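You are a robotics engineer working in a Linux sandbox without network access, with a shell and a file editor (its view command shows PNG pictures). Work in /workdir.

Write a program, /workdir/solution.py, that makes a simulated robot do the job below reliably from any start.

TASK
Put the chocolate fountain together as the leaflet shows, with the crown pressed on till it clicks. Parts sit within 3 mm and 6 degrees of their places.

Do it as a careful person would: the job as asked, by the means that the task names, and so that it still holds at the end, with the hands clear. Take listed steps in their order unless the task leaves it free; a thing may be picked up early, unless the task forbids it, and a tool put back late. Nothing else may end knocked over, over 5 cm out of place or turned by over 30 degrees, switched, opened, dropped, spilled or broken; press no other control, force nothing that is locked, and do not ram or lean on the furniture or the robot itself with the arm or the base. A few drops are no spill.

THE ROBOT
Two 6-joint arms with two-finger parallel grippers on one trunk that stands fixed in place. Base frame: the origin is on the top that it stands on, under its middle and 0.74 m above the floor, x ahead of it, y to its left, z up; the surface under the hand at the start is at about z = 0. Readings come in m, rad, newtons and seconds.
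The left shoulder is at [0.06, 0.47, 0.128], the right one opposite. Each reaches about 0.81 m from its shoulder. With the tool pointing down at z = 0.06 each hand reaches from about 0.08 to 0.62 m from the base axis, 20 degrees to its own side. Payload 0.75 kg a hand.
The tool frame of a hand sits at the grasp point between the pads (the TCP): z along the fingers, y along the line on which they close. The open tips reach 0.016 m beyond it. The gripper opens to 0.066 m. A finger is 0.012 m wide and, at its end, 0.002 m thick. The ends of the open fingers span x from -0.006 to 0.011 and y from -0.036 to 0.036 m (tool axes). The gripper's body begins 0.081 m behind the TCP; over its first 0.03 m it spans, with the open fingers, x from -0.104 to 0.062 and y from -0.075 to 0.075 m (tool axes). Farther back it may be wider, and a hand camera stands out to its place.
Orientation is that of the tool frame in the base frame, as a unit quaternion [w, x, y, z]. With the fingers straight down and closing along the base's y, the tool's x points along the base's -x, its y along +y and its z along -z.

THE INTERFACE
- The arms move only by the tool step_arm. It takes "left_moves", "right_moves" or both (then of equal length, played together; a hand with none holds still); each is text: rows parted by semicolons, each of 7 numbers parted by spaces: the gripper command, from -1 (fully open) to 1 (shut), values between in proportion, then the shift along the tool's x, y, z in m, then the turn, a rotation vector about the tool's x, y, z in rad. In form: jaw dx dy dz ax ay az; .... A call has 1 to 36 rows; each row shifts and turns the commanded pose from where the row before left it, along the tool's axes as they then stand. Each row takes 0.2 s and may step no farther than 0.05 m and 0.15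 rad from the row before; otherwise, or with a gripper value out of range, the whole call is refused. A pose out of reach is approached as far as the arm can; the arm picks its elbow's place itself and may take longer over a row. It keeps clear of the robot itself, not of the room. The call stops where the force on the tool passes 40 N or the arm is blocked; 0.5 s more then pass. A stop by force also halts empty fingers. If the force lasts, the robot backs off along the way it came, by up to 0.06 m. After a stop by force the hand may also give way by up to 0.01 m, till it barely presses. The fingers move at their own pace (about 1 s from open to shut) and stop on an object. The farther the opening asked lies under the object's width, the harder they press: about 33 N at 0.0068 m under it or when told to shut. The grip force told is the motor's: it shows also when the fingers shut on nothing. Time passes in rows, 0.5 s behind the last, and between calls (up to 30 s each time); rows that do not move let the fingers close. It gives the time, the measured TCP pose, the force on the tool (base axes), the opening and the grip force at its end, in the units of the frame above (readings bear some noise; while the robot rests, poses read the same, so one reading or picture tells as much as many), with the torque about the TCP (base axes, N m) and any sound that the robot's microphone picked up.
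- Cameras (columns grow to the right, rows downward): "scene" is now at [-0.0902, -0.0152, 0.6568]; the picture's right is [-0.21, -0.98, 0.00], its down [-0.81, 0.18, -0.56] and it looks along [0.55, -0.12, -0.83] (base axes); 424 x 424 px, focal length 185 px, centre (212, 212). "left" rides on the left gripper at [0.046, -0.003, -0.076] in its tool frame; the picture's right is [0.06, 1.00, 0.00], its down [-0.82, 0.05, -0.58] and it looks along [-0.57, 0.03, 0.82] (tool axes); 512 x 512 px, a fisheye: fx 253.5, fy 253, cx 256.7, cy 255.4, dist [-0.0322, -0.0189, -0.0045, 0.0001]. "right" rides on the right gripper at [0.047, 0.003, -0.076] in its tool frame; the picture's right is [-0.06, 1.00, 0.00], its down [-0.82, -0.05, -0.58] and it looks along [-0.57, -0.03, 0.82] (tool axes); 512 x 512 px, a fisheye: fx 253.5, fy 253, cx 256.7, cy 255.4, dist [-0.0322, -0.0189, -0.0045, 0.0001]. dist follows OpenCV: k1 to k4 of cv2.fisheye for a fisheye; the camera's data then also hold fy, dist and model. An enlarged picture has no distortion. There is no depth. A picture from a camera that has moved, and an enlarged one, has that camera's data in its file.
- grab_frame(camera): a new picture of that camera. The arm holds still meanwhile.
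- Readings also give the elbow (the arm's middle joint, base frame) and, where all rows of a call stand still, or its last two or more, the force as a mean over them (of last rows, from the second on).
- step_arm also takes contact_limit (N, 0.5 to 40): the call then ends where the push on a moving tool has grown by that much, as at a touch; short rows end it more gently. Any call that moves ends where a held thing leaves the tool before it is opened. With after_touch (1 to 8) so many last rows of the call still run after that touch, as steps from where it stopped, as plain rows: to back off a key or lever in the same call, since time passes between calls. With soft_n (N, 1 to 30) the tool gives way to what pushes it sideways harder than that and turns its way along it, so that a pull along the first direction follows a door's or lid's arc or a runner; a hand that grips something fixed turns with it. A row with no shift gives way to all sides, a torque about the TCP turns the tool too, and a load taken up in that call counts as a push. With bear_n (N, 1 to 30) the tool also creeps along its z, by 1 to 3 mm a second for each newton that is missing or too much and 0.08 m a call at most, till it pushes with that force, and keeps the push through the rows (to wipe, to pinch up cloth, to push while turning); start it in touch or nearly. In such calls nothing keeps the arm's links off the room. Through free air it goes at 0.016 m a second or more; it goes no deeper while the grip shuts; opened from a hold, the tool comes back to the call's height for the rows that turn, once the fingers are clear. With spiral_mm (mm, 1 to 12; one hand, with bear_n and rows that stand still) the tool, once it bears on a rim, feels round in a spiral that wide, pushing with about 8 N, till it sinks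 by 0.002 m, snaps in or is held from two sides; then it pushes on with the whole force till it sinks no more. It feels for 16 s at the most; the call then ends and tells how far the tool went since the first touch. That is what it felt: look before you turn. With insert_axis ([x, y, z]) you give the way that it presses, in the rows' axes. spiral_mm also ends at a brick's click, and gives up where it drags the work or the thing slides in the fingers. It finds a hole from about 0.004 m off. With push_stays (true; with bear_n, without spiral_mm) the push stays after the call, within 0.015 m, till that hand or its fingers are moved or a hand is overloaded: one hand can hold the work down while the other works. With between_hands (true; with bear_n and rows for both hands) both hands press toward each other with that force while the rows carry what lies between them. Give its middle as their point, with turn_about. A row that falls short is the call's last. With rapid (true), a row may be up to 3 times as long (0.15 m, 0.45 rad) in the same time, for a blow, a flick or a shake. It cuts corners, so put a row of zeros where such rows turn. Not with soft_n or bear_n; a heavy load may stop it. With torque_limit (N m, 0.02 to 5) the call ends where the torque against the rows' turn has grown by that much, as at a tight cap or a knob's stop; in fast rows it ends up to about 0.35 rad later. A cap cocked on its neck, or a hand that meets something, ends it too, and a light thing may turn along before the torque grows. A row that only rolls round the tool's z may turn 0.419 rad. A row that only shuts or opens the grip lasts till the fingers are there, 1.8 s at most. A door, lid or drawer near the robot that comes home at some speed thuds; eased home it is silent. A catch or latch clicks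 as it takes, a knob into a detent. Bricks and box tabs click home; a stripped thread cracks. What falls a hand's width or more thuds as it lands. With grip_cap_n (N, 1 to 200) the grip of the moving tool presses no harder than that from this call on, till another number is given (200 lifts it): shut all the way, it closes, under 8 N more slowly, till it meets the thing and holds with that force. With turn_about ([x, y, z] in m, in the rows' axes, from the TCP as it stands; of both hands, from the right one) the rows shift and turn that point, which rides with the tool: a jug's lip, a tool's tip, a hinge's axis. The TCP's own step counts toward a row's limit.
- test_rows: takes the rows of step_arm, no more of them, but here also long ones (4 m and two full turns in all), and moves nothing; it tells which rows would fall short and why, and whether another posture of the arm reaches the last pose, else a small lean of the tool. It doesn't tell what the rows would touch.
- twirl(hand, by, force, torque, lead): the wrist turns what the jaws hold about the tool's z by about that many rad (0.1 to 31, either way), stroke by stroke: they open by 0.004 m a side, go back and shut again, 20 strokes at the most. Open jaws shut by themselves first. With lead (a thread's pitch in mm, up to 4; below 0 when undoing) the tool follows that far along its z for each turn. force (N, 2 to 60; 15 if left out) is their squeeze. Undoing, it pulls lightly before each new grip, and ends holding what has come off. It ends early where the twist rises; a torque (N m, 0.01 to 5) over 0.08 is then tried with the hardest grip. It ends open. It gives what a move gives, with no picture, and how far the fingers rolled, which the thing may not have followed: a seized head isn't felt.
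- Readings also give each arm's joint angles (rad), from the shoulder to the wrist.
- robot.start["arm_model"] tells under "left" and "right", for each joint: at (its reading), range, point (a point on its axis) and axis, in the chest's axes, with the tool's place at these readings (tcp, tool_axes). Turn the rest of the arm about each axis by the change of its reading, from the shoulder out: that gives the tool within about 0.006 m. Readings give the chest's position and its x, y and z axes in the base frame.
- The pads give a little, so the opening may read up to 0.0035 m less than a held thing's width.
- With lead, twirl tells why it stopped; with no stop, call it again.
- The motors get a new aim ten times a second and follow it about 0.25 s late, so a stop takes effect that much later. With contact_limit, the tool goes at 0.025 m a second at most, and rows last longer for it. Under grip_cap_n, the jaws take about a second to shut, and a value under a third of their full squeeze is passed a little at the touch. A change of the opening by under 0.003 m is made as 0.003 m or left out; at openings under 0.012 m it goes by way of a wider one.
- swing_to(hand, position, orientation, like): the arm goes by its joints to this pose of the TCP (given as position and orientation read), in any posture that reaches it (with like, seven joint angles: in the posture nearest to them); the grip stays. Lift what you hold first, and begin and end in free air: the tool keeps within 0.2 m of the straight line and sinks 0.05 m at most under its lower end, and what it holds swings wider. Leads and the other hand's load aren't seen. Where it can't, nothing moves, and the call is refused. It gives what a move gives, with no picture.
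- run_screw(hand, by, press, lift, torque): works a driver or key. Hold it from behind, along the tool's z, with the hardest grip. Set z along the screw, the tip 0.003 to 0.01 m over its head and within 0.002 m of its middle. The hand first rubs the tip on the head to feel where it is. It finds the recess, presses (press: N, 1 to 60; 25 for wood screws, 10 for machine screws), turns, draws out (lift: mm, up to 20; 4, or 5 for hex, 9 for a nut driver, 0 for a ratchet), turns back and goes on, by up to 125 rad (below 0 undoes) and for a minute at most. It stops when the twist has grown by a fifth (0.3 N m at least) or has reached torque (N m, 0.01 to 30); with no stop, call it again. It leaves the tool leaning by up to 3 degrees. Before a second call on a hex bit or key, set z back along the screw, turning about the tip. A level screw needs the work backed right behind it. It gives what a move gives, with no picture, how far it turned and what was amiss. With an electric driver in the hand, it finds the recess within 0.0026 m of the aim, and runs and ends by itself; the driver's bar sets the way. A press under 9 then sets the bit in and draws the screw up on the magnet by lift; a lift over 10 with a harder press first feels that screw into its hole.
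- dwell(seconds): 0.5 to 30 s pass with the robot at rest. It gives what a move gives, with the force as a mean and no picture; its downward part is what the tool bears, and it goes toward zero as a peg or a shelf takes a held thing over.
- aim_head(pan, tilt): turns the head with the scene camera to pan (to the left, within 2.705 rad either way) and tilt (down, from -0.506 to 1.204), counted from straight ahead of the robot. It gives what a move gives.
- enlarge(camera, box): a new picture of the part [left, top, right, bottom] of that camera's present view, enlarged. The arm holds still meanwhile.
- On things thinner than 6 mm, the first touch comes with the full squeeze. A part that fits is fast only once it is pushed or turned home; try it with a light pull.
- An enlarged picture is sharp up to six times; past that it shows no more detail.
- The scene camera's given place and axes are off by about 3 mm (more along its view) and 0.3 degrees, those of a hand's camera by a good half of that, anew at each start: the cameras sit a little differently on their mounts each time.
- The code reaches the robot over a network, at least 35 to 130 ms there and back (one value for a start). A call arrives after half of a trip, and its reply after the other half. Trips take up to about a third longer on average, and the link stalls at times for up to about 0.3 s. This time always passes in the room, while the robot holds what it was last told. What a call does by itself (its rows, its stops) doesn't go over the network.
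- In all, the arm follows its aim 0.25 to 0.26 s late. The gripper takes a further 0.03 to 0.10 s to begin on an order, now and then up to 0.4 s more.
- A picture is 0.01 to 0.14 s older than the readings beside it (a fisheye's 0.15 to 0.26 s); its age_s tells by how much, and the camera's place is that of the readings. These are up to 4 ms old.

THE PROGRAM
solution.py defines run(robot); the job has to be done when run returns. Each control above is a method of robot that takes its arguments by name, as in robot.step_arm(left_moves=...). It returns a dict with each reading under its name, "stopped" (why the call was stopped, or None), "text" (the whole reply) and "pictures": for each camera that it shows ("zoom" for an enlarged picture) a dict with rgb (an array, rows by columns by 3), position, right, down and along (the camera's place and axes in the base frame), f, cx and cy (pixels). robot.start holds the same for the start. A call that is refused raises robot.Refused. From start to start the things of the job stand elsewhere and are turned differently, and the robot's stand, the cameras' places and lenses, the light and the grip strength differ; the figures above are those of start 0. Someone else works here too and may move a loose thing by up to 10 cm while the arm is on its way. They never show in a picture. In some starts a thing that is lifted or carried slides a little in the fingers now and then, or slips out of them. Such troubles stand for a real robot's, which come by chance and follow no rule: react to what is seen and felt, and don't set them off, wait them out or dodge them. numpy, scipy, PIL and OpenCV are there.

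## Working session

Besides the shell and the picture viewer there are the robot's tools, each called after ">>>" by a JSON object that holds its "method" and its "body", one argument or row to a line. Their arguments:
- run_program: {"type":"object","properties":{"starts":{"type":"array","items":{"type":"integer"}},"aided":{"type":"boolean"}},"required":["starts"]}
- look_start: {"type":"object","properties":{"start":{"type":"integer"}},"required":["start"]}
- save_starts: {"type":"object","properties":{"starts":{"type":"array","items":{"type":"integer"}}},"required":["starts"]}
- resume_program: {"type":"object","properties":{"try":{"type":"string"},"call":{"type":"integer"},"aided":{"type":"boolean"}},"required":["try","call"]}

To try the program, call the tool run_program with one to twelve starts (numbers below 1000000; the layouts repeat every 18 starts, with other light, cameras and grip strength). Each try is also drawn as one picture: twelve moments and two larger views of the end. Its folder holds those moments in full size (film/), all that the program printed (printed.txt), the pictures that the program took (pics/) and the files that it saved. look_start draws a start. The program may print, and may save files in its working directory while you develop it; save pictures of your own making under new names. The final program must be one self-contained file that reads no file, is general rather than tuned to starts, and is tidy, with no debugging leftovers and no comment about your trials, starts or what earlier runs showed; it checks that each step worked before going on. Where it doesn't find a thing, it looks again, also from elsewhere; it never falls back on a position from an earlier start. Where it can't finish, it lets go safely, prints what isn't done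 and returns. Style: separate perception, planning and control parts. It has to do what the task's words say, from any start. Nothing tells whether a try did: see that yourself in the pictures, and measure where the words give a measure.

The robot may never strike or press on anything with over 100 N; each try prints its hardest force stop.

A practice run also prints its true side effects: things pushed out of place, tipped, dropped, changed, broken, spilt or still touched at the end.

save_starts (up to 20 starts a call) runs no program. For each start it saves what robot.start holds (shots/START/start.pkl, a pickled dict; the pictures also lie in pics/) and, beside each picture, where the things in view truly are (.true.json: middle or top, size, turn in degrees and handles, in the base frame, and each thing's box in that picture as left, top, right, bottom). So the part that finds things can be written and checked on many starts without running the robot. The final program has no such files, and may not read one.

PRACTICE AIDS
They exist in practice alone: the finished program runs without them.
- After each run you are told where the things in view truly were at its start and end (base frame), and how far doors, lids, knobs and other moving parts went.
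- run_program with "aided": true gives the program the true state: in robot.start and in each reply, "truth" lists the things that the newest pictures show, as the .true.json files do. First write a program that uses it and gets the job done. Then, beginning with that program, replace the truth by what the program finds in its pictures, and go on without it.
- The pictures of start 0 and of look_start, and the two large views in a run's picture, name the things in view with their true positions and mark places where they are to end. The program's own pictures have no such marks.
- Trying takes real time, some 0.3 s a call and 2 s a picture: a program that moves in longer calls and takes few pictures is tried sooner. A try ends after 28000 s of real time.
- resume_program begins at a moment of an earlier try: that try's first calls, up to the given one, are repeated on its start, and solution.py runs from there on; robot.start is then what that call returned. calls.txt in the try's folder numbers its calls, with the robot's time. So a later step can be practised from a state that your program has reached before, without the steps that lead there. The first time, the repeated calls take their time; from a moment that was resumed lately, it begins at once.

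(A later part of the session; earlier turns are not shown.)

```bash
cd /workdir; cat src/a_math.py src/b_shapes.py src/c_picture.py
```

```text
"""Assembles the chocolate fountain in the order of its leaflet."""
import contextlib
import dataclasses
import functools
import heapq
import itertools

import cv2
import numpy as np
from scipy import ndimage
from scipy.spatial import ConvexHull
from scipy.spatial.transform import Rotation

MM = 1e-3
DEG = np.pi / 180
UP = np.array([0.0, 0.0, 1.0])
HANDS = ("left", "right")


class Setback(Exception):
    """A step has not worked."""


def other_hand(hand):
    return HANDS[hand == "left"]


# ======================================================================================
# Rigid motions
# ======================================================================================

def rot(v):
    """Rotation matrix of a rotation vector."""
    return cv2.Rodrigues(np.asarray(v, float))[0]


def rotvec(R):
    return Rotation.from_matrix(R).as_rotvec()


def about_y(a):
    c, s = np.cos(a), np.sin(a)
    return np.array([[c, 0, s], [0, 1, 0], [-s, 0, c]])


def about_z(a):
    c, s = np.cos(a), np.sin(a)
    return np.array([[c, -s, 0], [s, c, 0], [0, 0, 1]])


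def pose(p=(0, 0, 0), R=None):
    T = np.eye(4)
    T[:3, 3] = p
    if R is not None:
        T[:3, :3] = R
    return T


def inv(T):
    return pose(-T[:3, :3].T @ T[:3, 3], T[:3, :3].T)


def apply(T, points):
    return np.asarray(points) @ T[:3, :3].T + T[:3, 3]


def nudge(T, twist):
    """T shifted and turned along its own axes."""
    return T @ pose(twist[:3], rot(twist[3:]))


def twist_between(A, B):
    M = inv(A) @ B
    return np.r_[M[:3, 3], rotvec(M[:3, :3])]


def adjoint(T):
    """Takes twists along T's own axes to the axes in which T is given."""
    R = T[:3, :3]
    return np.block([[R, np.cross(T[:3, 3], R.T).T], [np.zeros((3, 3)), R]])


def scatter(mm, degrees):
    """Covariance of a twist, from its standard deviations."""
    return np.diag(np.r_[np.ones(3) * mm * MM, np.ones(3) * degrees * DEG] ** 2)


def margins(across, height, tilt, turn):
    """Tolerances for the errors of an upright thing, from mm and degrees."""
    return np.r_[np.array([across, across, height]) * MM, np.array([tilt, tilt, turn]) * DEG]


def within(error, tolerance):
    e = error / tolerance
    return max(np.hypot(e[0], e[1]), abs(e[2]), np.hypot(e[3], e[4]), abs(e[5])) <= 1


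def shifted(T, d):
    return pose(T[:3, 3] + d, T[:3, :3])


def turned(T, v, about):
    """T turned by the base-frame rotation vector v about a point."""
    R = rot(v)
    return pose(about + R @ (T[:3, 3] - about), R @ T[:3, :3])


def unit(v):
    return v / (np.linalg.norm(v, axis=-1, keepdims=True) + 1e-12)


def wrap(a, period=2 * np.pi):
    return (a + period / 2) % period - period / 2


def swing(a, b):
    """Rotation vector of the shortest turn that takes direction a to direction b."""
    axis = np.cross(a, b)
    return unit(axis) * np.arctan2(np.linalg.norm(axis), a @ b)


def lean(T):
    return np.arccos(np.clip(T[2, 2], -1, 1))


def heading(T):
    return np.arctan2(T[1, 0] - T[0, 1], T[0, 0] + T[1, 1])


# ======================================================================================
# Shapes
# ======================================================================================

def along_line(line, spacing):
    """Evenly spaced points of a polyline, and its direction at each."""
    run = np.r_[0, np.cumsum(np.linalg.norm(np.diff(line, axis=0), axis=1))]
    count = max(1, int(round(run[-1] / spacing)))
    at = (np.arange(count) + 0.5) / count * run[-1]
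    piece = np.searchsorted(run, at) - 1
    tangents = unit(line[piece + 1] - line[piece])
    return line[piece] + tangents * (at - run[piece])[:, None], tangents


def convex_profile(points):
    """Radii and heights, counter-clockwise, of the convex turned body that holds the points."""
    radii, heights = np.hypot(points[:, 0], points[:, 1]), points[:, 2]
    profile = np.c_[np.r_[radii, 0, 0], np.r_[heights, heights.min(), heights.max()]].round(4)
    return profile[ConvexHull(profile).vertices]


class Lathe:
    """A turned body, from its closed profile (radius, height in mm, counter-clockwise).

    `faint` lists the profile's corners that give no dependable edge."""

    def __init__(self, profile, faint=()):
        self.a = np.array(profile, float) * MM
        self.b = np.roll(self.a, -1, 0)
        d = self.b - self.a
        self.length = np.linalg.norm(d, axis=1)
        self.normal = np.c_[d[:, 1], -d[:, 0]] / self.length[:, None]
        self.faint = set(faint)
        self.radius, self.height = self.a.max(0)
        self.middle = UP * self.height / 2

    def edges(self, eye, spacing):
        """Points, tangents and curve numbers of the edges seen from eye."""
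        far, towards = np.hypot(eye[0], eye[1]) + 1e-9, np.arctan2(eye[1], eye[0])
        found = []

        def add(number, phi, rz, tangent, normal):
            c, s = np.cos(phi), np.sin(phi)
            rz = np.broadcast_to(rz, (len(phi), 2))
            tr, tphi, tz = tangent
            found.append(np.c_[rz[:, 0] * c, rz[:, 0] * s, rz[:, 1],
                               tr * c - tphi * s, tr * s + tphi * c, np.full(len(phi), tz),
                               normal[0] * c, normal[0] * s, np.full(len(phi), normal[1]),
                               np.full(len(phi), number)])

        for i, (r, z) in enumerate(self.a):
            before, after = self.normal[i - 1], self.normal[i]
            if r > 0 and i not in self.faint:
                count = max(12, int(2 * np.pi * r / spacing))
                phi = np.arange(count) * 2 * np.pi / count
                facing = [n[0] * (far * np.cos(phi - towards) - r) + n[1] * (eye[2] - z) > 0
                          for n in (before, after)]
                convex = before[0] * after[1] - before[1] * after[0] > 0
                keep = (facing[0] ^ facing[1]) & convex
                if before @ after < np.cos(40 * DEG):
                    keep |= facing[0] & facing[1]
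                add(3 * i, phi[keep], (r, z), (0, 1, 0), unit(before + after))
            if after[0] > 0.05 and not {i, (i + 1) % len(self.a)} <= self.faint:
                limb = (after[0] * r - after[1] * (eye[2] - z)) / (after[0] * far)
                count = int(round(self.length[i] / spacing))
                if abs(limb) < 1 and count:
                    along = (np.arange(count)[:, None] + 0.5) / count
                    for k, side in ((1, 1), (2, -1)):
                        add(3 * i + k, np.full(count, towards + side * np.arccos(limb)),
                            self.a[i] + along * (self.b[i] - self.a[i]),
                            (-after[1], 0, after[0]), after)
        rows = np.vstack(found)
        rows = rows[~self.hides(eye, rows[:, :3] + 0.25 * MM * rows[:, 6:9])]
        return rows[:, :3], rows[:, 3:6], rows[:, 9].astype(int)

    def hides(self, eye, points):
        """Which of the points this body hides from eye."""
        d = eye - points
        miss = np.linalg.norm(np.cross(self.middle - points, unit(d)), axis=1)
        near = miss < np.hypot(self.radius, self.height / 2)
        (x, y, z), (dx, dy, dz) = points[near].T[:, :, None], d[near].T[:, :, None]
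        nr, nz = self.normal.T
        rest = (self.normal * self.a).sum(1) - nz * z
        A = nr ** 2 * (dx * dx + dy * dy) - (nz * dz) ** 2
        B = nr ** 2 * (x * dx + y * dy) + rest * nz * dz
        C = nr ** 2 * (x * x + y * y) - rest ** 2
        root = np.sqrt(np.maximum(B * B - A * C, 0))
        A = np.where(np.abs(A) < 1e-18, 1e-18, A)
        hidden = np.zeros(len(points), bool)
        for t in ((-B + root) / A, (-B - root) / A):
            r, h = np.hypot(x + t * dx, y + t * dy) - self.a[:, 0], z + t * dz - self.a[:, 1]
            along = h * nr - r * nz
            hidden[near] |= ((t > 0) & (t < 1) & (np.abs(r * nr + h * nz) < 1e-6)
                             & (along >= 0) & (along <= self.length)).any(1)
        return hidden

    def surface(self, spacing):
        rings = np.vstack([self.a, along_line(np.vstack([self.a, self.a[:1]]), spacing)[0]])
        return np.array([(r * np.cos(phi), r * np.sin(phi), z) for r, z in rings for phi in
                         np.linspace(0, 2 * np.pi, int(2 * np.pi * r / spacing) + 3)[1:]])


class Screw:
    """A thin right-handed flight (mm) that rises from the height `start` on the x axis."""

    def __init__(self, inner, outer, start, pitch, turns, thickness):
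        self.inner, self.outer, self.start = inner * MM, outer * MM, start * MM
        self.rise, self.sweep = pitch * MM / (2 * np.pi), turns * 2 * np.pi
        self.thickness = thickness * MM
        phi = np.linspace(0, self.sweep, int(48 * turns))
        rim = np.c_[self.outer * np.cos(phi), self.outer * np.sin(phi), self.start + self.rise * phi]
        root = rim * (inner / outer, inner / outer, 1)
        self.lines = [rim, np.array([root[0], rim[0]]), np.array([root[-1], rim[-1]])]
        self.middle = UP * rim[:, 2].mean()

    def edges(self, eye, spacing):
        found = []
        for k, (line, side) in enumerate(itertools.product(self.lines, (1, -1))):
            points, tangents = along_line(line + side * UP * self.thickness / 2, spacing)
            outward = unit(points * (1, 1, 0))
            face = side * (UP - np.cross(UP, outward) * self.rise / self.outer)
            facing = [((eye - points) * n).sum(1) > 0 for n in (outward, face)]
            keep = (facing[0] | facing[1]) & ~self.hides(eye, points + MM * unit(eye - points))
            found.append((points[keep], tangents[keep], np.full(keep.sum(), k)))
        return tuple(np.concatenate(column) for column in zip(*found))

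    def hides(self, eye, points):
        d = unit(eye - points)
        flat = (d[:, :2] ** 2).sum(1) + 1e-9
        nearest = -(points[:, :2] * d[:, :2]).sum(1) / flat
        half = nearest ** 2 - ((points[:, :2] ** 2).sum(1) - self.outer ** 2) / flat
        half = np.sqrt(np.maximum(half, 0))
        steps = np.maximum(nearest[:, None] + half[:, None] * np.linspace(-1, 1, 13), 0)
        x, y, z = np.moveaxis(points[:, None] + steps[..., None] * d[:, None], -1, 0)
        height = (z - self.start) / self.rise
        level = np.floor((height - np.unwrap(np.arctan2(y, x))) / (2 * np.pi))
        within = (height[:, 1:] > 0) & (height[:, 1:] < self.sweep)
        return ((np.diff(level) != 0) & within).any(1)

    def surface(self, spacing):
        return along_line(self.lines[0], spacing)[0]


class Hull:
    """A convex body, from its corners in mm; edges show between the first `outlined` of them."""

    def __init__(self, corners, outlined=None):
        self.corners = np.array(corners, float) * MM
        hull = ConvexHull(self.corners)
        self.faces = self.corners[hull.simplices]
        self.planes = np.unique(np.round(hull.equations, 7), axis=0)
        self.middle = (self.corners.min(0) + self.corners.max(0)) / 2
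        self.reach = np.linalg.norm(self.corners - self.middle, axis=1).max()
        self.creases = []
        for i, others in enumerate(hull.neighbors):
            for k in others[others > i]:
                ends = np.intersect1d(hull.simplices[i], hull.simplices[k])
                normals = hull.equations[[i, k], :3]
                if normals[0] @ normals[1] < 0.999 and ends.max() < (outlined or len(corners)):
                    self.creases.append((self.corners[ends], normals))

    @classmethod
    def box(cls, x, y, z):
        return cls(list(itertools.product(x, y, z)))

    @classmethod
    def column(cls, radius, low, high):
        return cls([(radius * np.cos(a), radius * np.sin(a), z)
                    for a in np.arange(10) * np.pi / 5 for z in (low, high)])

    @classmethod
    def around(cls, points):
        """A simple hull round an upright turned body's points."""
        return cls([(1.03 * r * np.cos(a), 1.03 * r * np.sin(a), z)
                    for r, z in convex_profile(points) / MM for a in np.arange(12) * np.pi / 6])

    def cloud(self):
        return self.surface(15 * MM)

    def distance(self, points):
        """A lower bound of the points' distance; below zero inside."""
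        return (points @ self.planes[:, :3].T + self.planes[:, 3]).max(-1)

    def edges(self, eye, spacing):
        found = [(np.zeros((0, 3)), np.zeros((0, 3)), np.zeros(0, int))]
        for k, (ends, normals) in enumerate(self.creases):
            if (normals @ (eye - ends[0]) > 0).any():
                points, tangents = along_line(ends, spacing)
                found.append((points, tangents, np.full(len(points), k)))
        return tuple(np.concatenate(column) for column in zip(*found))

    def hides(self, eye, points, margin=0.0):
        start = points @ self.planes[:, :3].T + self.planes[:, 3] - margin
        rate = (eye - points) @ self.planes[:, :3].T + 1e-12
        t = -start / rate
        enter = np.where(rate < 0, t, 0).max(1)
        leave = np.where(rate > 0, t, 1).min(1)
        return np.maximum(enter, 0) < np.minimum(leave, 1)

    def surface(self, spacing):
        points = []
        for face in self.faces:
            n = int(np.linalg.norm(face - np.roll(face, 1, 0), axis=1).max() / spacing) + 1
            points.append(np.array([(i, k, n - i - k) for i in range(n + 1)
                                    for k in range(n + 1 - i)]) @ face / n)
        points = np.vstack([self.corners] + points)
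        return points[np.unique(np.rint(points / (0.7 * spacing)), axis=0, return_index=True)[1]]


class Group:
    """Several shapes, each with its pose in the group, that hide one another."""

    def __init__(self, members):
        self.members = [(shape, T, inv(T)) for shape, T in members]
        self.middle = np.mean([apply(T, shape.middle) for shape, T in members], 0)

    @classmethod
    def of(cls, *shapes):
        return cls([(shape, pose()) for shape in shapes])

    def edges(self, eye, spacing):
        found, first = [], 0
        for k, (shape, T, back) in enumerate(self.members):
            points, tangents, curves = shape.edges(apply(back, eye), spacing)
            points = apply(T, points)
            keep = ~self.hides(eye, points + 0.5 * MM * unit(eye - points), but=k)
            found.append((points[keep], tangents[keep] @ T[:3, :3].T, curves[keep] + first))
            first += 100 * (1 + curves.max(initial=0) // 100)
        return tuple(np.concatenate(column) for column in zip(*found))

    def hides(self, eye, points, but=None):
        hidden = np.zeros(len(points), bool)
        for k, (shape, _, back) in enumerate(self.members):
            if k != but:
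                hidden |= shape.hides(apply(back, eye), apply(back, points))
        return hidden

    def surface(self, spacing):
        return np.vstack([apply(T, shape.surface(spacing)) for shape, T, _ in self.members])


# ======================================================================================
# Perception: pictures and their edges
# ======================================================================================

class Picture:
    """A camera picture with its lens, its stated pose and its edge maps."""

    DIRECTIONS = 8

    def __init__(self, data):
        self.rgb = np.asarray(data["rgb"])
        self.size = np.array(self.rgb.shape[1::-1])
        axes = np.column_stack([data["right"], data["down"], data["along"]])
        self.stated = pose(data["position"], Rotation.from_matrix(axes).as_matrix())
        self.focal = np.array([data["f"], data.get("fy", data["f"])], float)
        self.centre = np.array([data["cx"], data["cy"]], float) - 0.5
        self.dist = np.asarray(data["dist"]) if data.get("model") == "fisheye" else None
        self._gradient, self._maps = None, {}

    def project(self, points):
        """Pixels of points that are given in the camera's frame."""
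        xy, z = points[..., :2], points[..., 2:]
        if self.dist is None:
            return self.centre + self.focal * xy / np.maximum(z, 1e-3)
        r = np.linalg.norm(xy, axis=-1, keepdims=True) + 1e-12
        angle = np.arctan2(r, z)
        inner = np.minimum(angle, 1.25)
        bent = angle * (1 + sum(k * inner ** (2 * i + 2) for i, k in enumerate(self.dist)))
        return self.centre + self.focal * xy * bent / r

    def slopes(self, points):
        """Change of the pixels with the points: N x 2 x 3."""
        return np.stack([(self.project(points + d) - self.project(points - d)) / 2e-5
                         for d in np.eye(3) * 1e-5], -1)

    def inside(self, pixels, border=4):
        ok = ((pixels > border) & (pixels < self.size - 1 - border)).all(-1)
        if self.dist is not None:
            ok &= np.linalg.norm((pixels - self.centre) / self.focal, axis=-1) < 0.98
        return ok

    def gradient(self):
        """Slopes of brightness and of two colour differences, in units of the grain."""
        if self._gradient is None:
            r, g, b = np.moveaxis(self.rgb.astype(np.float32), -1, 0)
            layers = []
            for layer, blur, weight in ((0.3 * r + 0.5 * g + 0.2 * b, 0.8, 1.0),
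                                        (r - g, 1.2, 0.4), (b - (r + g) / 2, 1.2, 0.4)):
                layer = cv2.GaussianBlur(layer, (0, 0), blur)
                slope = np.dstack([cv2.Scharr(layer, cv2.CV_32F, 1, 0),
                                   cv2.Scharr(layer, cv2.CV_32F, 0, 1)]) / 32
                layers.append(slope * weight / max(1.48 * np.median(np.abs(slope)), 0.3))
            self._gradient = [layer.astype(np.float32) for layer in layers]
        return self._gradient

    def slope_across(self, pixels, normals, offsets):
        """Edge strength on lines across the given edge points: N x len(offsets)."""
        gradient, total = self.gradient(), 0
        tangents = np.c_[-normals[:, 1], normals[:, 0]]
        line = pixels[:, None] + offsets[None, :, None] * normals[:, None]
        for along in (-1.5, 0, 1.5):
            at = (line + along * tangents[:, None]).astype(np.float32)
            total = total + np.stack([cv2.remap(layer, at, None, cv2.INTER_LINEAR) for layer in gradient], -2)
        across = np.linalg.norm((total * normals[:, None, None]).sum(-1), axis=-1) / 3
        along = np.linalg.norm((total * tangents[:, None, None]).sum(-1), axis=-1) / 3
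        return across, along

    def nearness(self, reach):
        """For each edge direction, a map of how near an edge of that direction lies, less
        what is usual round about."""
        if reach not in self._maps:
            g = np.stack(self.gradient(), -2)
            xx, yy = (g[..., 0] ** 2).sum(-1), (g[..., 1] ** 2).sum(-1)
            xy = (g[..., 0] * g[..., 1]).sum(-1)
            xx, yy, xy = (cv2.GaussianBlur(m, (0, 0), 0.7) for m in (xx, yy, xy))
            angle = 0.5 * np.arctan2(2 * xy, xx - yy)
            size = np.sqrt(np.hypot(xx - yy, 2 * xy))
            v, u = np.indices(size.shape, dtype=np.float32)
            crest = np.ones(size.shape, bool)
            for side in (1, -1):
                crest &= size >= cv2.remap(size, u + side * np.cos(angle), v + side * np.sin(angle),
                                           cv2.INTER_LINEAR)
            strength = crest * np.clip((size - 1.5) / (size + 2), 0, 1)
            span = np.arange(-int(2 * reach), int(2 * reach) + 1)
            maps = []
            for k in range(self.DIRECTIONS):
                off = wrap(angle - k * np.pi / self.DIRECTIONS, np.pi)
                layer = (strength * np.exp(-0.5 * (off / (14 * DEG)) ** 2)).astype(np.float32)
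                fading = 0.5 * (span / reach) ** 2
                layer = np.log(layer + 1e-4)
                layer = ndimage.grey_dilation(layer, structure=-fading[None])
                layer = np.exp(ndimage.grey_dilation(layer, structure=-fading[:, None]))
                maps.append(layer - 0.7 * cv2.GaussianBlur(layer, (0, 0), 5 * reach))
            self._maps[reach] = np.array(maps)
        return self._maps[reach]

    def score(self, pixels, normals, reach):
        """Nearness of a like-directed edge for each edge point."""
        maps = self.nearness(reach)
        k = np.rint(np.arctan2(normals[..., 1], normals[..., 0]) * self.DIRECTIONS / np.pi)
        u, v = np.moveaxis(np.clip(np.rint(pixels), 0, self.size - 1).astype(int), -1, 0)
        return maps[k.astype(int) % self.DIRECTIONS, v, u] * self.inside(pixels, 1)
```

```bash
cd /workdir; cat src/d_match.py src/e_arm.py src/f_parts.py
```

```text
# ======================================================================================
# Perception: fitting a shape to the edges of a picture
# ======================================================================================

class Outline:
    """The edge points that a shape shows in a picture when it has the pose `M` there."""

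    def __init__(self, picture, shape, M, hidden=None, gap=5.0, most=700, border=4):
        self.picture, self.M = picture, M
        middle = apply(M, shape.middle)
        reach = np.linalg.norm(middle) if picture.dist is not None else max(middle[2], 0.05)
        self.scale = picture.focal[0] / max(reach, 0.05)
        self.grain = max(1.0, 0.15 * MM * self.scale)
        points, tangents, curves = shape.edges(inv(M)[:3, 3], max(gap / self.scale, 0.4 * MM))
        seen = apply(M, points)
        keep = picture.inside(picture.project(seen), border) & (seen[:, 2] > 0.01)
        self.whole = int(keep.sum())
        if hidden is not None and keep.any():
            keep[keep] = ~hidden(seen[keep])
        keep = np.flatnonzero(keep)
        self.share = len(keep) / max(self.whole, 1)
        self.gap = gap * max(len(keep) / most, 1)
        if len(keep) > most:
            keep = keep[np.linspace(0, len(keep) - 1, most).astype(int)]
        self.points, self.tangents, self.curves = points[keep], tangents[keep], curves[keep]
        self.move(M)
        self.crowded = self.find_crowded()

    def __len__(self):
        return len(self.points)

    def move(self, M):
        self.M = M
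        seen = apply(M, self.points)
        self.pixels = self.picture.project(seen)
        slopes = self.picture.slopes(seen) @ M[:3, :3]
        run = np.einsum("nij,nj->ni", slopes, self.tangents)
        self.normals = unit(np.c_[run[:, 1], -run[:, 0]])
        self.flow = np.concatenate([slopes, np.cross(self.points[:, None], slopes)], -1)
        self.across = np.einsum("ni,nij->nj", self.normals, self.flow)
        self.fineness = np.linalg.norm(self.across[:, :3], axis=1)

    def find_crowded(self):
        """Points with another edge so close beside them that the two blur into one."""
        d = self.pixels[None] - self.pixels[:, None]
        across = np.abs(np.einsum("ijk,ik->ij", d, self.normals))
        beside = (across < 3.5) & (across > 0.3) & ((d ** 2).sum(-1) < 12 + (0.6 * self.gap) ** 2)
        alike = np.abs(self.normals @ self.normals.T) > 0.85
        return (beside & alike & (self.curves[None] != self.curves[:, None])).any(1)

    def scores(self, twists, reach):
        """How well the outline meets edges under each of many changes of pose."""
        result = []
        for part in np.array_split(twists, 1 + len(twists) // 1500):
            R = self.M[:3, :3] @ Rotation.from_rotvec(part[:, 3:]).as_matrix()
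            seen = self.points @ R.transpose(0, 2, 1) + apply(self.M, part[:, :3])[:, None]
            result.append(self.picture.score(self.picture.project(seen), self.normals, reach).mean(1))
        return np.concatenate(result)

    def snap(self, width):
        """Distance across each point to the likeliest edge, and how much that edge counts."""
        half = np.ceil(2.5 * width + 1)
        offsets = np.arange(-half, half + 0.25, 0.5)
        across, along = self.picture.slope_across(self.pixels, self.normals, offsets)
        left, middle, right = across[:, :-2], across[:, 1:-1], across[:, 2:]
        crest = (middle > left) & (middle >= right) & (middle > 1.6 * along[:, 1:-1])
        at = offsets[1:-1] + 0.25 * (left - right) / np.minimum(left - 2 * middle + right, -1e-6) * crest
        strength = crest * np.clip((middle - 1.5) / (middle + 2), 0, 1)
        worth = strength * np.exp(-0.5 * (at / width) ** 2)
        best = (np.arange(len(at)), worth.argmax(1))
        return at[best], worth[best]

    def evidence(self, width):
        """Normal equations of the edges' distances. Errors along one curve are not independent,
        so a curve's weight levels off with its length."""
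        off, worth = self.snap(width * self.grain)
        per_curve = np.bincount(self.curves, worth)[self.curves] * self.gap
        weight = worth * self.gap / (20 + per_curve / 10)
        weight /= 0.5 ** 2 + (0.1 * MM * self.fineness) ** 2 + 1.5 ** 2 * self.crowded
        return self.across.T @ (self.across * weight[:, None]), self.across.T @ (weight * off)


class Match:
    """The outcome of a fit: the pose in the camera's frame, what the edges alone say about it
    (`information`, `pull`) and the share of the outline that lies on edges (`support`)."""

    def __init__(self, outline, twist, width):
        self.M, self.twist, self.outline = outline.M, twist, outline
        self.information, self.pull = outline.evidence(width)
        self.support = float(np.mean(outline.snap(outline.grain)[1]))
        self.length = len(outline) * outline.gap


def refine(picture, shape, M0, prior, twist, hidden, widths):
    """Robust Gauss-Newton fit of the outline to the nearest edges."""
    for width in widths:
        outline = Outline(picture, shape, nudge(M0, twist), hidden)
        if len(outline) < 12:
            return None
        for _ in range(3):
            information, pull = outline.evidence(width)
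            outline.move(nudge(outline.M, np.linalg.solve(information + prior, pull - prior @ twist)))
            twist = twist_between(M0, outline.M)
    return Match(outline, twist, width)


def search(outline, spread, keep=4):
    """Coarse-to-fine search, within the prior `spread`, for the poses that meet most edges."""
    root = np.linalg.cholesky(spread)
    _, sizes, axes = np.linalg.svd(outline.flow.reshape(-1, 6) @ root, full_matrices=False)
    sizes = sizes / np.sqrt(len(outline))
    to_twist = axes @ root.T
    reach = 2.0
    while reach < 16 and (reach < sizes[2] / 1.5 or sizes[0] * sizes[1] > 90 * reach ** 2):
        reach *= 2

    def rate(z):
        return outline.scores(z @ to_twist, reach) - 0.004 * (z ** 2).sum(1)

    def leaders(z, value, count):
        chosen = []
        for i in np.argsort(-value)[:40 * count]:
            if all(np.linalg.norm((z[i] - z[k]) * sizes) > 1.5 * reach for k in chosen):
                chosen.append(i)
                if len(chosen) == count:
                    break
        return z[chosen], value[chosen]

    grid = [np.arange(-int(3.5 * s / reach), int(3.5 * s / reach) + 1) * reach / s for s in sizes[:2]]
    z = np.array([(a, b, 0, 0, 0, 0) for a in grid[0] for b in grid[1] if a * a + b * b < 12.5], float)
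    z, value = leaders(z, rate(z), 12)
    random = np.random.default_rng(0)
    while True:
        value = rate(z)
        for stride in (1.2, 0.8, 0.5):
            steps = random.normal(size=(len(z), 60, 6)) * np.minimum(stride * reach / sizes, 0.8)
            trials = z[:, None] + steps
            rated = rate(trials.reshape(-1, 6)).reshape(len(z), -1)
            better = rated.max(1) > value
            z[better] = trials[np.arange(len(z)), rated.argmax(1)][better]
            value = np.maximum(value, rated.max(1))
        z, value = leaders(z, value, max(keep, len(z) * 2 // 3))
        if reach <= 2:
            return z[:keep] @ to_twist
        reach /= 2


def match(picture, shape, M, spread, hidden=None):
    """Finds the shape near the pose M, whose covariance is `spread`."""
    spread = spread + np.diag([1e-10] * 3 + [1e-8] * 3)
    outline = Outline(picture, shape, M, hidden, most=220, border=-20)
    if len(outline) < 12:
        return None
    prior = np.linalg.inv(spread)
    fits = [refine(picture, shape, M, prior, twist, hidden, (2.0, 1.2))
            for twist in search(outline, spread)]
    fits = [f for f in fits if f is not None]
    if not fits:
        return None
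    longest = max(f.length for f in fits)
    best = max(fits, key=lambda f: f.support * np.sqrt(f.length / longest)
               - 0.004 * f.twist @ prior @ f.twist)
    best = refine(picture, shape, M, prior, best.twist, hidden, (1.0, 0.8))
    if best is not None:
        best.surprise = float(np.sqrt(best.twist @ prior @ best.twist))
    return best


# ======================================================================================
# The arm's kinematics
# ======================================================================================

def tool_axes(bearing, tilt, roll=0.0):
    """The tool pointing down, then raised by `tilt` towards `bearing`."""
    return about_z(bearing) @ about_y(np.pi - tilt) @ about_z(roll)


class Kinematics:
    """Joints: waist, shoulder, elbow, forearm roll, wrist pitch, wrist roll; the left arm's
    rolls are mirrored so that both arms share the same formulas."""

    USED = [0, 1, 3, 4, 5, 6]
    UPPER, FORE, HAND, KINK = np.hypot(0.3, 0.06), 0.3, 0.2, np.arctan2(0.06, 0.3)

    def __init__(self, hand, start):
        model = start["arm_model"][hand]
        self.shoulder = np.array(model["point"][1]) + start["chest position"]
        side = np.sign(model["axis"][0][2])
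        self.signs = np.array([side, 1, 1, side, 1, side])
        self.low, self.high = np.array(model["range"])[self.USED].T

    def joints(self, reading):
        return np.array(reading)[self.USED] * self.signs

    def frames(self, q):
        """Elbow, wrist and tool pose."""
        waist = about_z(q[0])
        elbow = self.shoulder + self.UPPER * (waist @ about_y(q[1] + self.KINK))[:, 2]
        forearm = waist @ about_y(q[1] + q[2])
        wrist = elbow + self.FORE * forearm[:, 2]
        R = forearm @ about_z(q[3]) @ about_y(q[4]) @ about_z(q[5])
        return elbow, wrist, pose(wrist + self.HAND * R[:, 2], R)

    def tool(self, q):
        return self.frames(q)[2]

    def links(self, q):
        """Poses of the upper arm and of the forearm."""
        waist = about_z(q[0])
        return (pose(self.shoulder, waist @ about_y(q[1])),
                pose(self.frames(q)[0], waist @ about_y(q[1] + q[2])))

    def jacobian(self, q, point=None):
        """Shift of a point on the tool, and the tool's turn, per turn of each joint."""
        elbow, wrist, T = self.frames(q)
        forearm = about_z(q[0]) @ about_y(q[1] + q[2])
        axes = np.array([UP, forearm[:, 1], forearm[:, 1], forearm[:, 2],
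                         (forearm @ about_z(q[3]))[:, 1], T[:3, 2]])
        pivots = np.array([self.shoulder, self.shoulder, elbow, wrist, wrist, wrist])
        return np.r_[np.cross(axes, (T[:3, 3] if point is None else point) - pivots).T, axes.T]

    def weight(self, q):
        """The torque of the links' weight about each joint (kg m)."""
        elbow, wrist, T = self.frames(q)
        lumps = ((1.5, elbow, 2), (1.0, wrist, 3), (1.2, T[:3, 3] - 0.13 * T[:3, 2], 6))
        return sum(-mass * self.jacobian(q, at)[2] * (np.arange(6) < borne) for mass, at, borne in lumps)

    def solve(self, T):
        """Joints that reach T with the elbow up and the wrist pitched forward, or None."""
        w = T[:3, 3] - self.HAND * T[:3, 2] - self.shoulder
        reach = np.linalg.norm(w)
        if not 0.1 < reach < self.UPPER + self.FORE:
            return None
        inner = np.arccos((self.UPPER ** 2 + reach ** 2 - self.FORE ** 2) / (2 * self.UPPER * reach))
        outer = np.arccos((self.FORE ** 2 + reach ** 2 - self.UPPER ** 2) / (2 * self.FORE * reach))
        waist, slope = np.arctan2(w[1], w[0]), np.arccos(w[2] / reach)
        shoulder = slope - inner - self.KINK
        R = (about_z(waist) @ about_y(slope + outer)).T @ T[:3, :3]
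        roll = np.arctan2(R[1, 2], R[0, 2])
        R = about_z(roll).T @ R
        return np.array([waist, shoulder, slope + outer - shoulder, roll,
                         np.arctan2(R[0, 2], R[2, 2]), np.arctan2(R[1, 0], R[1, 1])])

    def slack(self, q):
        """The least angle left before a joint's end."""
        return -1.0 if q is None else float(np.minimum(q - self.low, self.high - q).min())

    def bearing(self, point):
        return np.arctan2(*(point - self.shoulder)[1::-1])


# ======================================================================================
# What the parts and the robot look like (mm)
# ======================================================================================

def tier(rim, collar):
    knee, bore = (rim + collar) / 2, collar - 2.6
    return Lathe([(rim - 2, 0), (rim, 0), (rim - 4, 10), (knee, 18), (collar, 22), (collar, 34.5),
                  (collar - 0.5, 35), (bore, 35), (bore, 20.6), (knee, 15.5), (rim - 5.5, 9)], faint=[6])


SHAFT = Hull.box((-3.72, 3.72), (-3.72, 3.72), (87, 102.8))
FLIGHT = Screw(inner=6, outer=12.76, start=23.95, pitch=20.85, turns=5, thickness=1.28)
SHAPES = {
    "leaflet": Hull([(x, y, z) for x, z in ((-95.5, 2), (56, 264), (96, 0)) for y in (-210.3, 210.3)],
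                    outlined=4),
    "base": Group.of(
        Lathe([(0, 4), (79, 4), (84, 10.5), (79.1, 38.4), (71.5, 52.5), (62, 68), (60.05, 68), (60.05, 74),
               (15, 74), (15, 84), (12, 87), (0, 87)], faint=[1]),
        SHAFT),
    "basin": Lathe([(15.2, 0), (61, 0), (83.3, 16), (92, 35), (87.95, 35), (80, 17), (60, 2.1), (18.67, 2.1),
                    (18.67, 13.5), (17.3, 14.9), (15.2, 14.9)], faint=[0]),
    "block": Hull.box((-44.6, 44.6), (-44.6, 44.6), (0, 13.6)),
    "auger": Group.of(
        Lathe([(0, 0), (10.5, 0), (10.5, 18), (6, 22), (6, 150), (3, 152.1), (3, 166), (1.85, 168), (0, 168)],
              faint=[6]),
        FLIGHT),
    "tower": Lathe([(20.4, 0), (26.45, 0), (26.45, 49.3), (25.7, 50), (23.42, 50), (23.42, 85.3), (22.7, 86),
                    (20.42, 86), (20.42, 121.25), (19.7, 122), (17.42, 122), (17.42, 165.2), (16.65, 166),
                    (14, 166), (14, 25), (20.4, 15)], faint=[3, 6, 9, 12]),
    "large tier": tier(70, 26.42),
    "middle tier": tier(56, 23.42),
    "small tier": tier(43, 20.42),
    "crown": Lathe([(18.3, 0), (20.45, 0), (20.45, 11.2), (28, 21.9), (28, 22), (27.5, 22), (19.1, 10.7),
                    (13.8, 10.7), (13.8, 7.75), (17.6, 7.75)], faint=[3, 5]),
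    "guide": Lathe([(4.95, 0), (12.6, 0), (13.63, 1), (13.63, 7.75), (17, 7.75), (17, 10.35), (8.92, 10.35),
                    (8.92, 33.1), (8.05, 34), (3.23, 34), (3.23, 3)]),
}
CLOUDS = {name: shape.surface(6 * MM if name != "leaflet" else 15 * MM) for name, shape in SHAPES.items()}
ENVELOPES = {name: shape if isinstance(shape, Hull) else Hull.around(CLOUDS[name])
             for name, shape in SHAPES.items()}

FINGER = [(x, y, z) for z, xs, ys in ((16, (-5.5, 5.5), (0, 2)), (-38, (-20, 31), (3, 23)),
                                      (-56, (-25, 35), (3, 25)), (-78, (-21, 26), (3, 25)))
          for x in xs for y in ys]
FINGERS = {side: Hull([(x, side * y, z) for x, y, z in FINGER]) for side in (1, -1)}
HAND_BODY = [
    Hull.box((-22, 25), (-76, 76), (-106, -77)),
    Hull.box((-36, 28), (-32, 32), (-232, -90)),
    Hull([(x, y, z) for x, z in ((-104, -94), (-118, -119), (-75, -139), (-30, -132), (-30, -104))
          for y in (-26, 26)]),
]
HAND_CAMERA = Hull.box((25, 62), (-11, 11), (-93, -70))
UPPER_ARM = Hull([(x, y, z) for x, z in ((-40, -30), (40, -30), (-35, 335), (95, 335), (95, 270))
                  for y in (-50, 50)])
FOREARM = Hull.box((-35, 35), (-42, 42), (-35, 325))
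PEDESTAL = [Hull.column(105, -128, -106), Hull.column(78, -106, 35)]
MAST = Hull([(x + dx, y, z) for x, z, r in ((0, 0, 45), (-150, 600, 22)) for dx in (-r, r) for y in (-r, r)])
WIDE_OPEN = 0.066


def gripper(T, gap):
    """The convex pieces of a gripper at the tool pose T, each with its pose."""
    fingers = [(FINGERS[side], T @ pose((0, side * gap / 2, 0))) for side in (1, -1)]
    return fingers + [(hull, T) for hull in HAND_BODY + [HAND_CAMERA]]
```

```bash
cd /workdir; cat src/g_belief.py src/i_servo.py
```

```text
# ======================================================================================
# Perception: what is believed about where everything is
# ======================================================================================

class Frame:
    """A pose in a parent frame; its error is a twist along its own axes."""

    def __init__(self, parent, T):
        self.parent, self.T = parent, T

    def sensitivity(self):
        return np.eye(6)

    def correct(self, error):
        self.T = nudge(self.T, error)


class Linkage:
    """The tool's pose by the joints' readings; its error lies in the readings' offsets."""

    def __init__(self, parent, kinematics, q):
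        self.parent, self.kinematics, self.q, self.offsets = parent, kinematics, q, np.zeros(6)

    @property
    def T(self):
        return self.kinematics.tool(self.q + self.offsets)

    def sensitivity(self):
        J, back = self.kinematics.jacobian(self.q + self.offsets), self.T[:3, :3].T
        return np.r_[back @ J[:3], back @ J[3:]]

    def correct(self, error):
        self.offsets = self.offsets + error


class Belief:
    """A tree of frames and the joint covariance of their errors (a Kalman filter).
    The name None stands for the table."""

    def __init__(self):
        self.frames, self.slots, self.P = {}, {}, np.zeros((0, 0))

    def put(self, name, frame, spread):
        """Sets a frame anew, forgetting all that was known of it."""
        if name not in self.slots:
            self.slots[name] = slice(len(self.P), len(self.P) + 6)
            self.P = np.pad(self.P, (0, 6))
        slot = self.slots[name]
        self.frames[name] = frame
        self.P[slot, :] = self.P[:, slot] = 0
        self.P[slot, slot] = spread

    def loosen(self, name, spread):
        self.P[self.slots[name], self.slots[name]] += spread

    def fade(self, name, kept, spread, rest=pose()):
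        """Lets a frame stray back towards the pose `rest`, round which it has the covariance `spread`."""
        frame, slot = self.frames[name], self.slots[name]
        frame.T = nudge(rest, kept * twist_between(rest, frame.T))
        self.P[slot, :] *= kept
        self.P[:, slot] *= kept
        self.loosen(name, (1 - kept ** 2) * spread)

    def pose(self, name, within=None):
        if within is not None:
            return inv(self.pose(within)) @ self.pose(name)
        if name is None:
            return pose()
        return self.pose(self.frames[name].parent) @ self.frames[name].T

    def sensitivity(self, name, within=None):
        """The twist of a pose, along its own axes, per error of each frame."""
        if within is not None:
            return self.sensitivity(name) - adjoint(self.pose(within, name)) @ self.sensitivity(within)
        if name is None:
            return np.zeros((6, len(self.P)))
        frame = self.frames[name]
        J = adjoint(inv(frame.T)) @ self.sensitivity(frame.parent)
        J[:, self.slots[name]] += frame.sensitivity()
        return J

    def spread(self, name, within=None):
        J = self.sensitivity(name, within)
        return J @ self.P @ J.T

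    def attach(self, name, parent):
        """From now on the frame moves with another parent."""
        change = np.eye(len(self.P))
        change[self.slots[name]] = self.sensitivity(name, parent)
        self.frames[name] = Frame(parent, self.pose(name, parent))
        self.P = change @ self.P @ change.T

    def turn(self, name, turn):
        """Renames a frame's axes, as for a round thing that is found to be turned otherwise."""
        change = np.eye(len(self.P))
        change[self.slots[name], self.slots[name]] = adjoint(inv(turn))
        self.frames[name].T = self.frames[name].T @ turn
        self.P = change @ self.P @ change.T

    def absorb(self, name, within, M, information, pull=np.zeros(6)):
        """Takes in a measurement of one frame within another, given as normal equations at M."""
        total = np.zeros(len(self.P))
        for _ in range(3):
            J = self.sensitivity(name, within)
            gain = self.P @ J.T @ np.linalg.inv(np.eye(6) + information @ J @ self.P @ J.T)
            miss = twist_between(self.pose(name, within), M) + J @ total
            step = gain @ (information @ miss + pull) - total
            total += step
            for key, frame in self.frames.items():
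                frame.correct(step[self.slots[key]])
        self.P = self.P - gain @ information @ J @ self.P
        self.P = (self.P + self.P.T) / 2


class World:
    """The robot and the things round it, as far as they are known."""

    FLEX = scatter(2.0, 0.35)

    def __init__(self, start):
        self.belief = Belief()
        self.kinematics = {hand: Kinematics(hand, start) for hand in HANDS}
        self.lenses = {camera: Picture(data) for camera, data in start["pictures"].items()}
        self.things, self.gaps, self.angles, self.mounts = [], {}, {}, {}
        self.belief.put("head", Frame(None, self.lenses["scene"].stated), np.zeros((6, 6)))
        self.belief.put("scene", Frame("head", pose()), scatter([3, 3, 4.5], 0.3))
        for hand, kinematics in self.kinematics.items():
            T = read_pose(start, hand)
            self.mounts[hand] = inv(T) @ self.lenses[hand].stated
            self.belief.put(hand + " stand", Frame(None, pose()), scatter(4.5, 0.5))
            self.belief.put(hand + " joints", Linkage(hand + " stand", kinematics, kinematics.solve(T)),
                            np.diag((np.array([1, 1, 1, 2.7, 2.7, 2.7]) * DEG) ** 2))
            self.belief.put(hand + " tool", Frame(hand + " joints", pose()), self.FLEX)
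            self.belief.put(hand, Frame(hand + " tool", self.mounts[hand]), scatter(2.0, 0.2))
        self.read(start)

    def read(self, reply):
        for hand in HANDS:
            if hand + "_position" in reply:
                self.gaps[hand], self.angles[hand] = reply[hand + "_finger_gap"], reply[hand + "_joint angles"]
                self.read_tool(hand, read_pose(reply, hand))

    def read_tool(self, hand, T):
        linkage = self.belief.frames[hand + " joints"]
        q = linkage.kinematics.solve(T)
        if q is not None:
            moved = max(np.linalg.norm(wrap(q - linkage.q)) - 0.003, 0)
            self.belief.fade(hand + " tool", np.exp(-moved / 2), self.FLEX)
            linkage.q = q

    def joints(self, hand):
        return self.belief.frames[hand + " joints"].q

    def tool(self, hand, q=None):
        """The tool's true pose, now or at the joint readings q."""
        frames = self.belief.frames
        q = (self.joints(hand) if q is None else q) + frames[hand + " joints"].offsets
        return frames[hand + " stand"].T @ self.kinematics[hand].tool(q) @ frames[hand + " tool"].T

    def solve(self, hand, T):
        """The joint readings at which the tool truly has the pose T, or None."""
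        frames = self.belief.frames
        q = self.kinematics[hand].solve(inv(frames[hand + " stand"].T) @ T @ inv(frames[hand + " tool"].T))
        return None if q is None else q - frames[hand + " joints"].offsets

    def pose(self, name, within=None):
        return self.belief.pose(name, within)

    def place(self, name, T, parent=None):
        """Takes a thing to be about at T in the frame `parent`."""
        upright = T[2, 2] > 0.99
        self.belief.put(name, Frame(parent, T), scatter(0.3, [0.15, 0.15, 0]) * (1 if upright else 25))
        self.loosen(name, 2)
        if name not in self.things:
            self.things.append(name)

    def forget(self, name):
        if name in self.things:
            self.belief.attach(name, None)
            self.things.remove(name)

    def leeway(self, name):
        """The covariance of a little shift of a thing: on the table, on another or between the pads."""
        frame, middle = self.belief.frames[name], SHAPES[name].middle
        if frame.parent is None:
            axes, spread = pose(middle, frame.T[:3, :3].T), scatter([2.2, 2.2, 0], [0, 0, 2.2])
        elif frame.parent in SHAPES:
            axes, spread = pose(middle), scatter([0.3, 0.3, 0.6], 0.7)
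        else:
            axes, spread = inv(frame.T) @ pose((0, 0, 0.01)), scatter([1, 0.25, 1], [0.5, 2, 0.5])
        A = adjoint(axes)
        A[5] *= not isinstance(SHAPES[name], Lathe)
        return A @ spread @ A.T

    def loosen(self, name, size):
        """Allows for a shift of a thing by so many times its leeway."""
        self.belief.loosen(name, size ** 2 * self.leeway(name))

    def parent(self, name):
        return self.belief.frames[name].parent

    def root(self, name):
        """The lowest thing of the pile that this one is in."""
        return self.root(self.parent(name)) if self.parent(name) in SHAPES else name

    def pile(self, name):
        """The things that rest on one another with this one."""
        return [other for other in self.things if name in self.things and self.root(other) == self.root(name)]

    def load(self, hand):
        """The name of what the hand holds, or None."""
        return next((name for name in self.things if self.parent(name) == hand + " tool"), None)

    def arm(self, hand, q=None, gap=None):
        """The convex pieces of an arm's moving links, each with its pose."""
        q = self.joints(hand) if q is None else q
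        links = zip((UPPER_ARM, FOREARM), self.kinematics[hand].links(q))
        return gripper(self.tool(hand, q), self.gaps[hand] if gap is None else gap) + list(links)

    def fixtures(self, hands=HANDS):
        return [(MAST, pose())] + [(hull, pose(self.kinematics[hand].shoulder))
                                   for hand in hands for hull in PEDESTAL]

    def hidden(self, camera, *names):
        """A test for points of these things, given in the camera's frame: is something else before them?"""
        C = self.pose(camera)
        hulls = self.fixtures() + [piece for hand in HANDS for piece in self.arm(hand)
                                   if not (piece[0] is HAND_CAMERA and hand == camera)]
        hulls = [(hull, inv(T) @ C) for hull, T in hulls]
        shapes = [(SHAPES[other], self.pose(camera, other)) for other in self.things if other not in names]

        def test(points):
            lifted, result = points - 1.5 * MM * unit(points), np.zeros(len(points), bool)
            for hull, B in hulls:
                result |= hull.hides(B[:3, 3], apply(B, lifted), margin=1.5 * MM)
            for shape, B in shapes:
                result |= shape.hides(B[:3, 3], apply(B, lifted))
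            return result
        return test


def read_pose(reply, hand):
    w, x, y, z = reply[hand + "_orientation"]
    return pose(reply[hand + "_position"], Rotation.from_quat([x, y, z, w]).as_matrix())


# ======================================================================================
# Control: the link to the robot, and an arm with its soft, sticking joints
# ======================================================================================

class Link:
    """Passes calls to the robot and their readings to the world."""

    def __init__(self, robot, world):
        self.robot, self.world, self.reply = robot, world, robot.start
        self.clicks = 0

    def call(self, control, **arguments):
        try:
            self.reply = getattr(self.robot, control)(**arguments)
        except self.robot.Refused as refusal:
            raise Setback(f"{control} was refused: {refusal}") from refusal
        self.world.read(self.reply)
        self.clicks += any(word in str(self.reply.get("heard")) for word in ("click", "snap"))
        return self.reply


class Arm:
    """Moves one arm. A joint sags under the links' weight and rests anywhere within a dead band
    round that; an offset and the sizes of both are learnt as it moves, and added to the commands."""

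    GIVE = np.array([0, -0.8, -1.0, -4.0, -4.0, 0]) * DEG
    BAND = np.array([0.28, 0.24, 0.25, 0.17, 0.17, 0.2]) * DEG
    JITTER = np.array([0.06, 0.1, 0.14, 0.1, 0.12, 0.1]) * DEG
    DRIFT = np.array([0.04, 0.12, 0.12, 0.12, 0.12, 0.08]) * DEG
    STIFFNESS = np.array([110.0, 200.0, 300.0, 50.0, 70.0, 25.0])
    SUBSETS = [np.array(s) for s in itertools.product((False, True), repeat=6)]

    def __init__(self, link, hand):
        self.link, self.world, self.hand = link, link.world, hand
        self.kinematics = self.world.kinematics[hand]
        self.command, self.adrift = read_pose(link.reply, hand), True
        self.jaw = -1.0
        self.gains = np.tile([0.0, 1.0, 1.0], (6, 1))
        self.doubt = np.array([np.diag([2 * drift, 0.2, 0.25]) ** 2 for drift in self.DRIFT])

    @property
    def q(self):
        return self.world.joints(self.hand)

    def effects(self, q, ways):
        sag = self.GIVE * self.kinematics.weight(q)
        return np.c_[np.ones(6), sag, ways * (self.BAND + 0.4 * np.abs(sag))]

    def aim(self, q, ways=0):
        """The commanded pose that brings the joints to q when they turn these ways."""
        return self.kinematics.tool(q + (self.effects(q, ways) * self.gains).sum(1))

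    def play(self, commands):
        """Commands these tool poses, one a row. If the robot cuts them short, it also changes its
        command, which rows only add to: the arm is then adrift."""
        commands = self.within_row_limits(commands)
        for first in range(0, len(commands), 36):
            rows = []
            for T in commands[first:first + 36]:
                rows.append(" ".join(f"{v:.6f}" for v in (self.jaw, *twist_between(self.command, T))))
                self.command = T
            reply = self.link.call("step_arm", **{self.hand + "_moves": ";".join(rows)})
            if reply["stopped"] or "out of reach" in reply["text"]:
                self.command, self.adrift = read_pose(reply, self.hand), True
                if "left the tool" in (reply["stopped"] or ""):
                    self.world.forget(self.world.load(self.hand))
                raise Setback(f"the {self.hand} arm stopped short: {reply['stopped'] or 'out of reach'}")

    def within_row_limits(self, commands):
        result, before = [], self.command
        for T in commands:
            twist = twist_between(before, T)
            count = int(max(np.linalg.norm(twist[:3]) / 0.049, np.linalg.norm(twist[3:]) / 0.148)) + 1
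            result += [nudge(before, twist * k / count) for k in range(1, count)] + [T]
            before = T
        return result

    def anchor(self):
        """Gives an arm that is adrift a command that is known outright, where it stands."""
        if self.adrift:
            T = self.aim(self.q)
            x, y, z, w = Rotation.from_matrix(T[:3, :3]).as_quat().tolist()
            with contextlib.suppress(Setback):
                self.link.call("swing_to", hand=self.hand, position=T[:3, 3].tolist(), orientation=[w, x, y, z],
                               like=list(self.world.angles[self.hand]))
                self.command, self.adrift = T, False

    def relax(self):
        """Ends any push, leaving the arm where it is."""
        self.play([self.aim(self.q)])

    def push(self, q, force, point):
        """Bears with that force on a point (base frame) that the tool touches at the joint readings q."""
        bent = q + self.kinematics.jacobian(q, point)[:3].T @ force / self.STIFFNESS
        twist = twist_between(self.command, self.aim(bent))
        self.play([nudge(self.command, twist * share) for share in (0.25, 0.5, 0.75, 1, 1, 1)])

    def pace(self, corners, stride):
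        """Joint readings for rows along a polyline of them, easing in and out of each piece."""
        rows = []
        for a, b in zip(corners, corners[1:]):
            poses = [self.kinematics.tool(q) for q in np.linspace(a, b, 9)]
            moves = np.array([twist_between(A, B) for A, B in zip(poses, poses[1:])])
            size = max(8 * np.linalg.norm(moves[:, :3], axis=1).max() / stride,
                       8 * np.linalg.norm(moves[:, 3:], axis=1).max() / 0.11, np.abs(b - a).max() / 0.15)
            count = int(np.ceil(size * 1.25 + 1e-6))
            t = np.arange(1, count + 1) / count
            rows += [a + s * (b - a) for s in t - 0.25 * np.sin(2 * np.pi * t) / (2 * np.pi)]
        return np.array(rows)

    def follow(self, waypoints, stride=0.035, touching=False):
        """Goes through the joint readings. Joints that move are pulled through their dead bands."""
        start, goal = self.q, waypoints[-1]
        rows = self.pace([start] + list(waypoints), stride)
        ways = np.sign(np.diff(np.vstack([start, rows]), axis=0).round(7))
        commands = [self.aim(q, way) for q, way in zip(rows, ways)]
        self.play(commands + [commands[-1]] * 3 + [self.aim(goal)])
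        self.doubt[:, 0, 0] += self.DRIFT ** 2 * min(np.linalg.norm(goal - start) / 0.5 + 0.03, 1.5)
        if not touching:
            self.learn(goal, start, ways[-1])

    def learn(self, goal, start, ways):
        effects = self.effects(goal, ways)
        for j in np.flatnonzero(ways):
            miss, h = goal[j] - self.q[j], effects[j]
            if ways[j] * (self.q[j] - start[j]) < 0.03 * DEG:
                miss += ways[j] * self.JITTER[j]
            gain = self.doubt[j] @ h / (h @ self.doubt[j] @ h + self.JITTER[j] ** 2)
            self.gains[j] += gain * np.clip(miss, -0.6 * DEG, 0.6 * DEG)
            self.doubt[j] -= np.outer(gain, h @ self.doubt[j])
        self.gains = np.clip(self.gains, (-0.9 * DEG, 0.3, 0.4), (0.9 * DEG, 2.0, 2.0))

    def error(self, goal, point, q=None):
        """How far a point of the tool, and the tool's axes, are from where the pose `goal` has them."""
        T = self.world.tool(self.hand, q)
        return np.r_[apply(goal, point) - apply(T, point), rotvec(goal[:3, :3] @ T[:3, :3].T)]

    def thrifty(self, goal, point, tolerance):
        """Joint readings that bring the tool to `goal`. Each joint that moves adds some jitter, so
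        those that are not needed stay put."""
        def jacobian(q):
            T, bare = self.world.tool(self.hand, q), self.kinematics.tool(q)
            return self.kinematics.jacobian(q, bare[:3, 3] + T[:3, :3] @ point) / tolerance[:, None]

        A, miss = jacobian(self.q), self.error(goal, point) / tolerance

        def cost(used):
            rest = miss - A[:, used] @ np.linalg.lstsq(A[:, used], miss, rcond=None)[0]
            return rest @ rest + 0.5 * ((A[:, used] * self.JITTER[used]) ** 2).sum()

        used, q = min(self.SUBSETS[1:], key=cost), self.q.copy()
        for _ in range(3):
            q[used] += np.linalg.lstsq(jacobian(q)[:, used], self.error(goal, point, q) / tolerance,
                                       rcond=None)[0]
        return q

    def step(self, goal, tolerance=margins(1, 1.5, 1, 3), point=np.zeros(3), stride=0.01, touching=False):
        """One straight move of the tool to the pose `goal`, aimed with that point of the tool."""
        T = self.world.tool(self.hand)
        twist = twist_between(T, goal)
        count = int(np.linalg.norm(twist[:3]) / 0.03) + 1
        waypoints = [self.world.solve(self.hand, nudge(T, twist * k / count)) for k in range(1, count + 1)]
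        if any(self.kinematics.slack(q) < 0 or np.abs(q - self.q).max() > 1 for q in waypoints):
            raise Setback(f"a pose is beyond the {self.hand} arm")
        self.follow(waypoints if count > 1 else [self.thrifty(goal, point, tolerance)], stride, touching)

    def settle(self, goal, tolerance, point=np.zeros(3), tries=4):
        """Steps towards `goal` until the readings agree with it."""
        for _ in range(tries):
            if within(self.error(goal, point), tolerance):
                break
            self.step(goal, tolerance, point)

    def set_jaw(self, gap):
        """Opens or shuts the fingers to a gap; at zero they squeeze with all their force."""
        jaw = float(np.clip(1 - 2 * gap / WIDE_OPEN, -1, 1))
        if jaw != self.jaw:
            self.jaw = jaw
            self.play([self.command])
            self.doubt[:, 0, 0] += self.DRIFT ** 2
```

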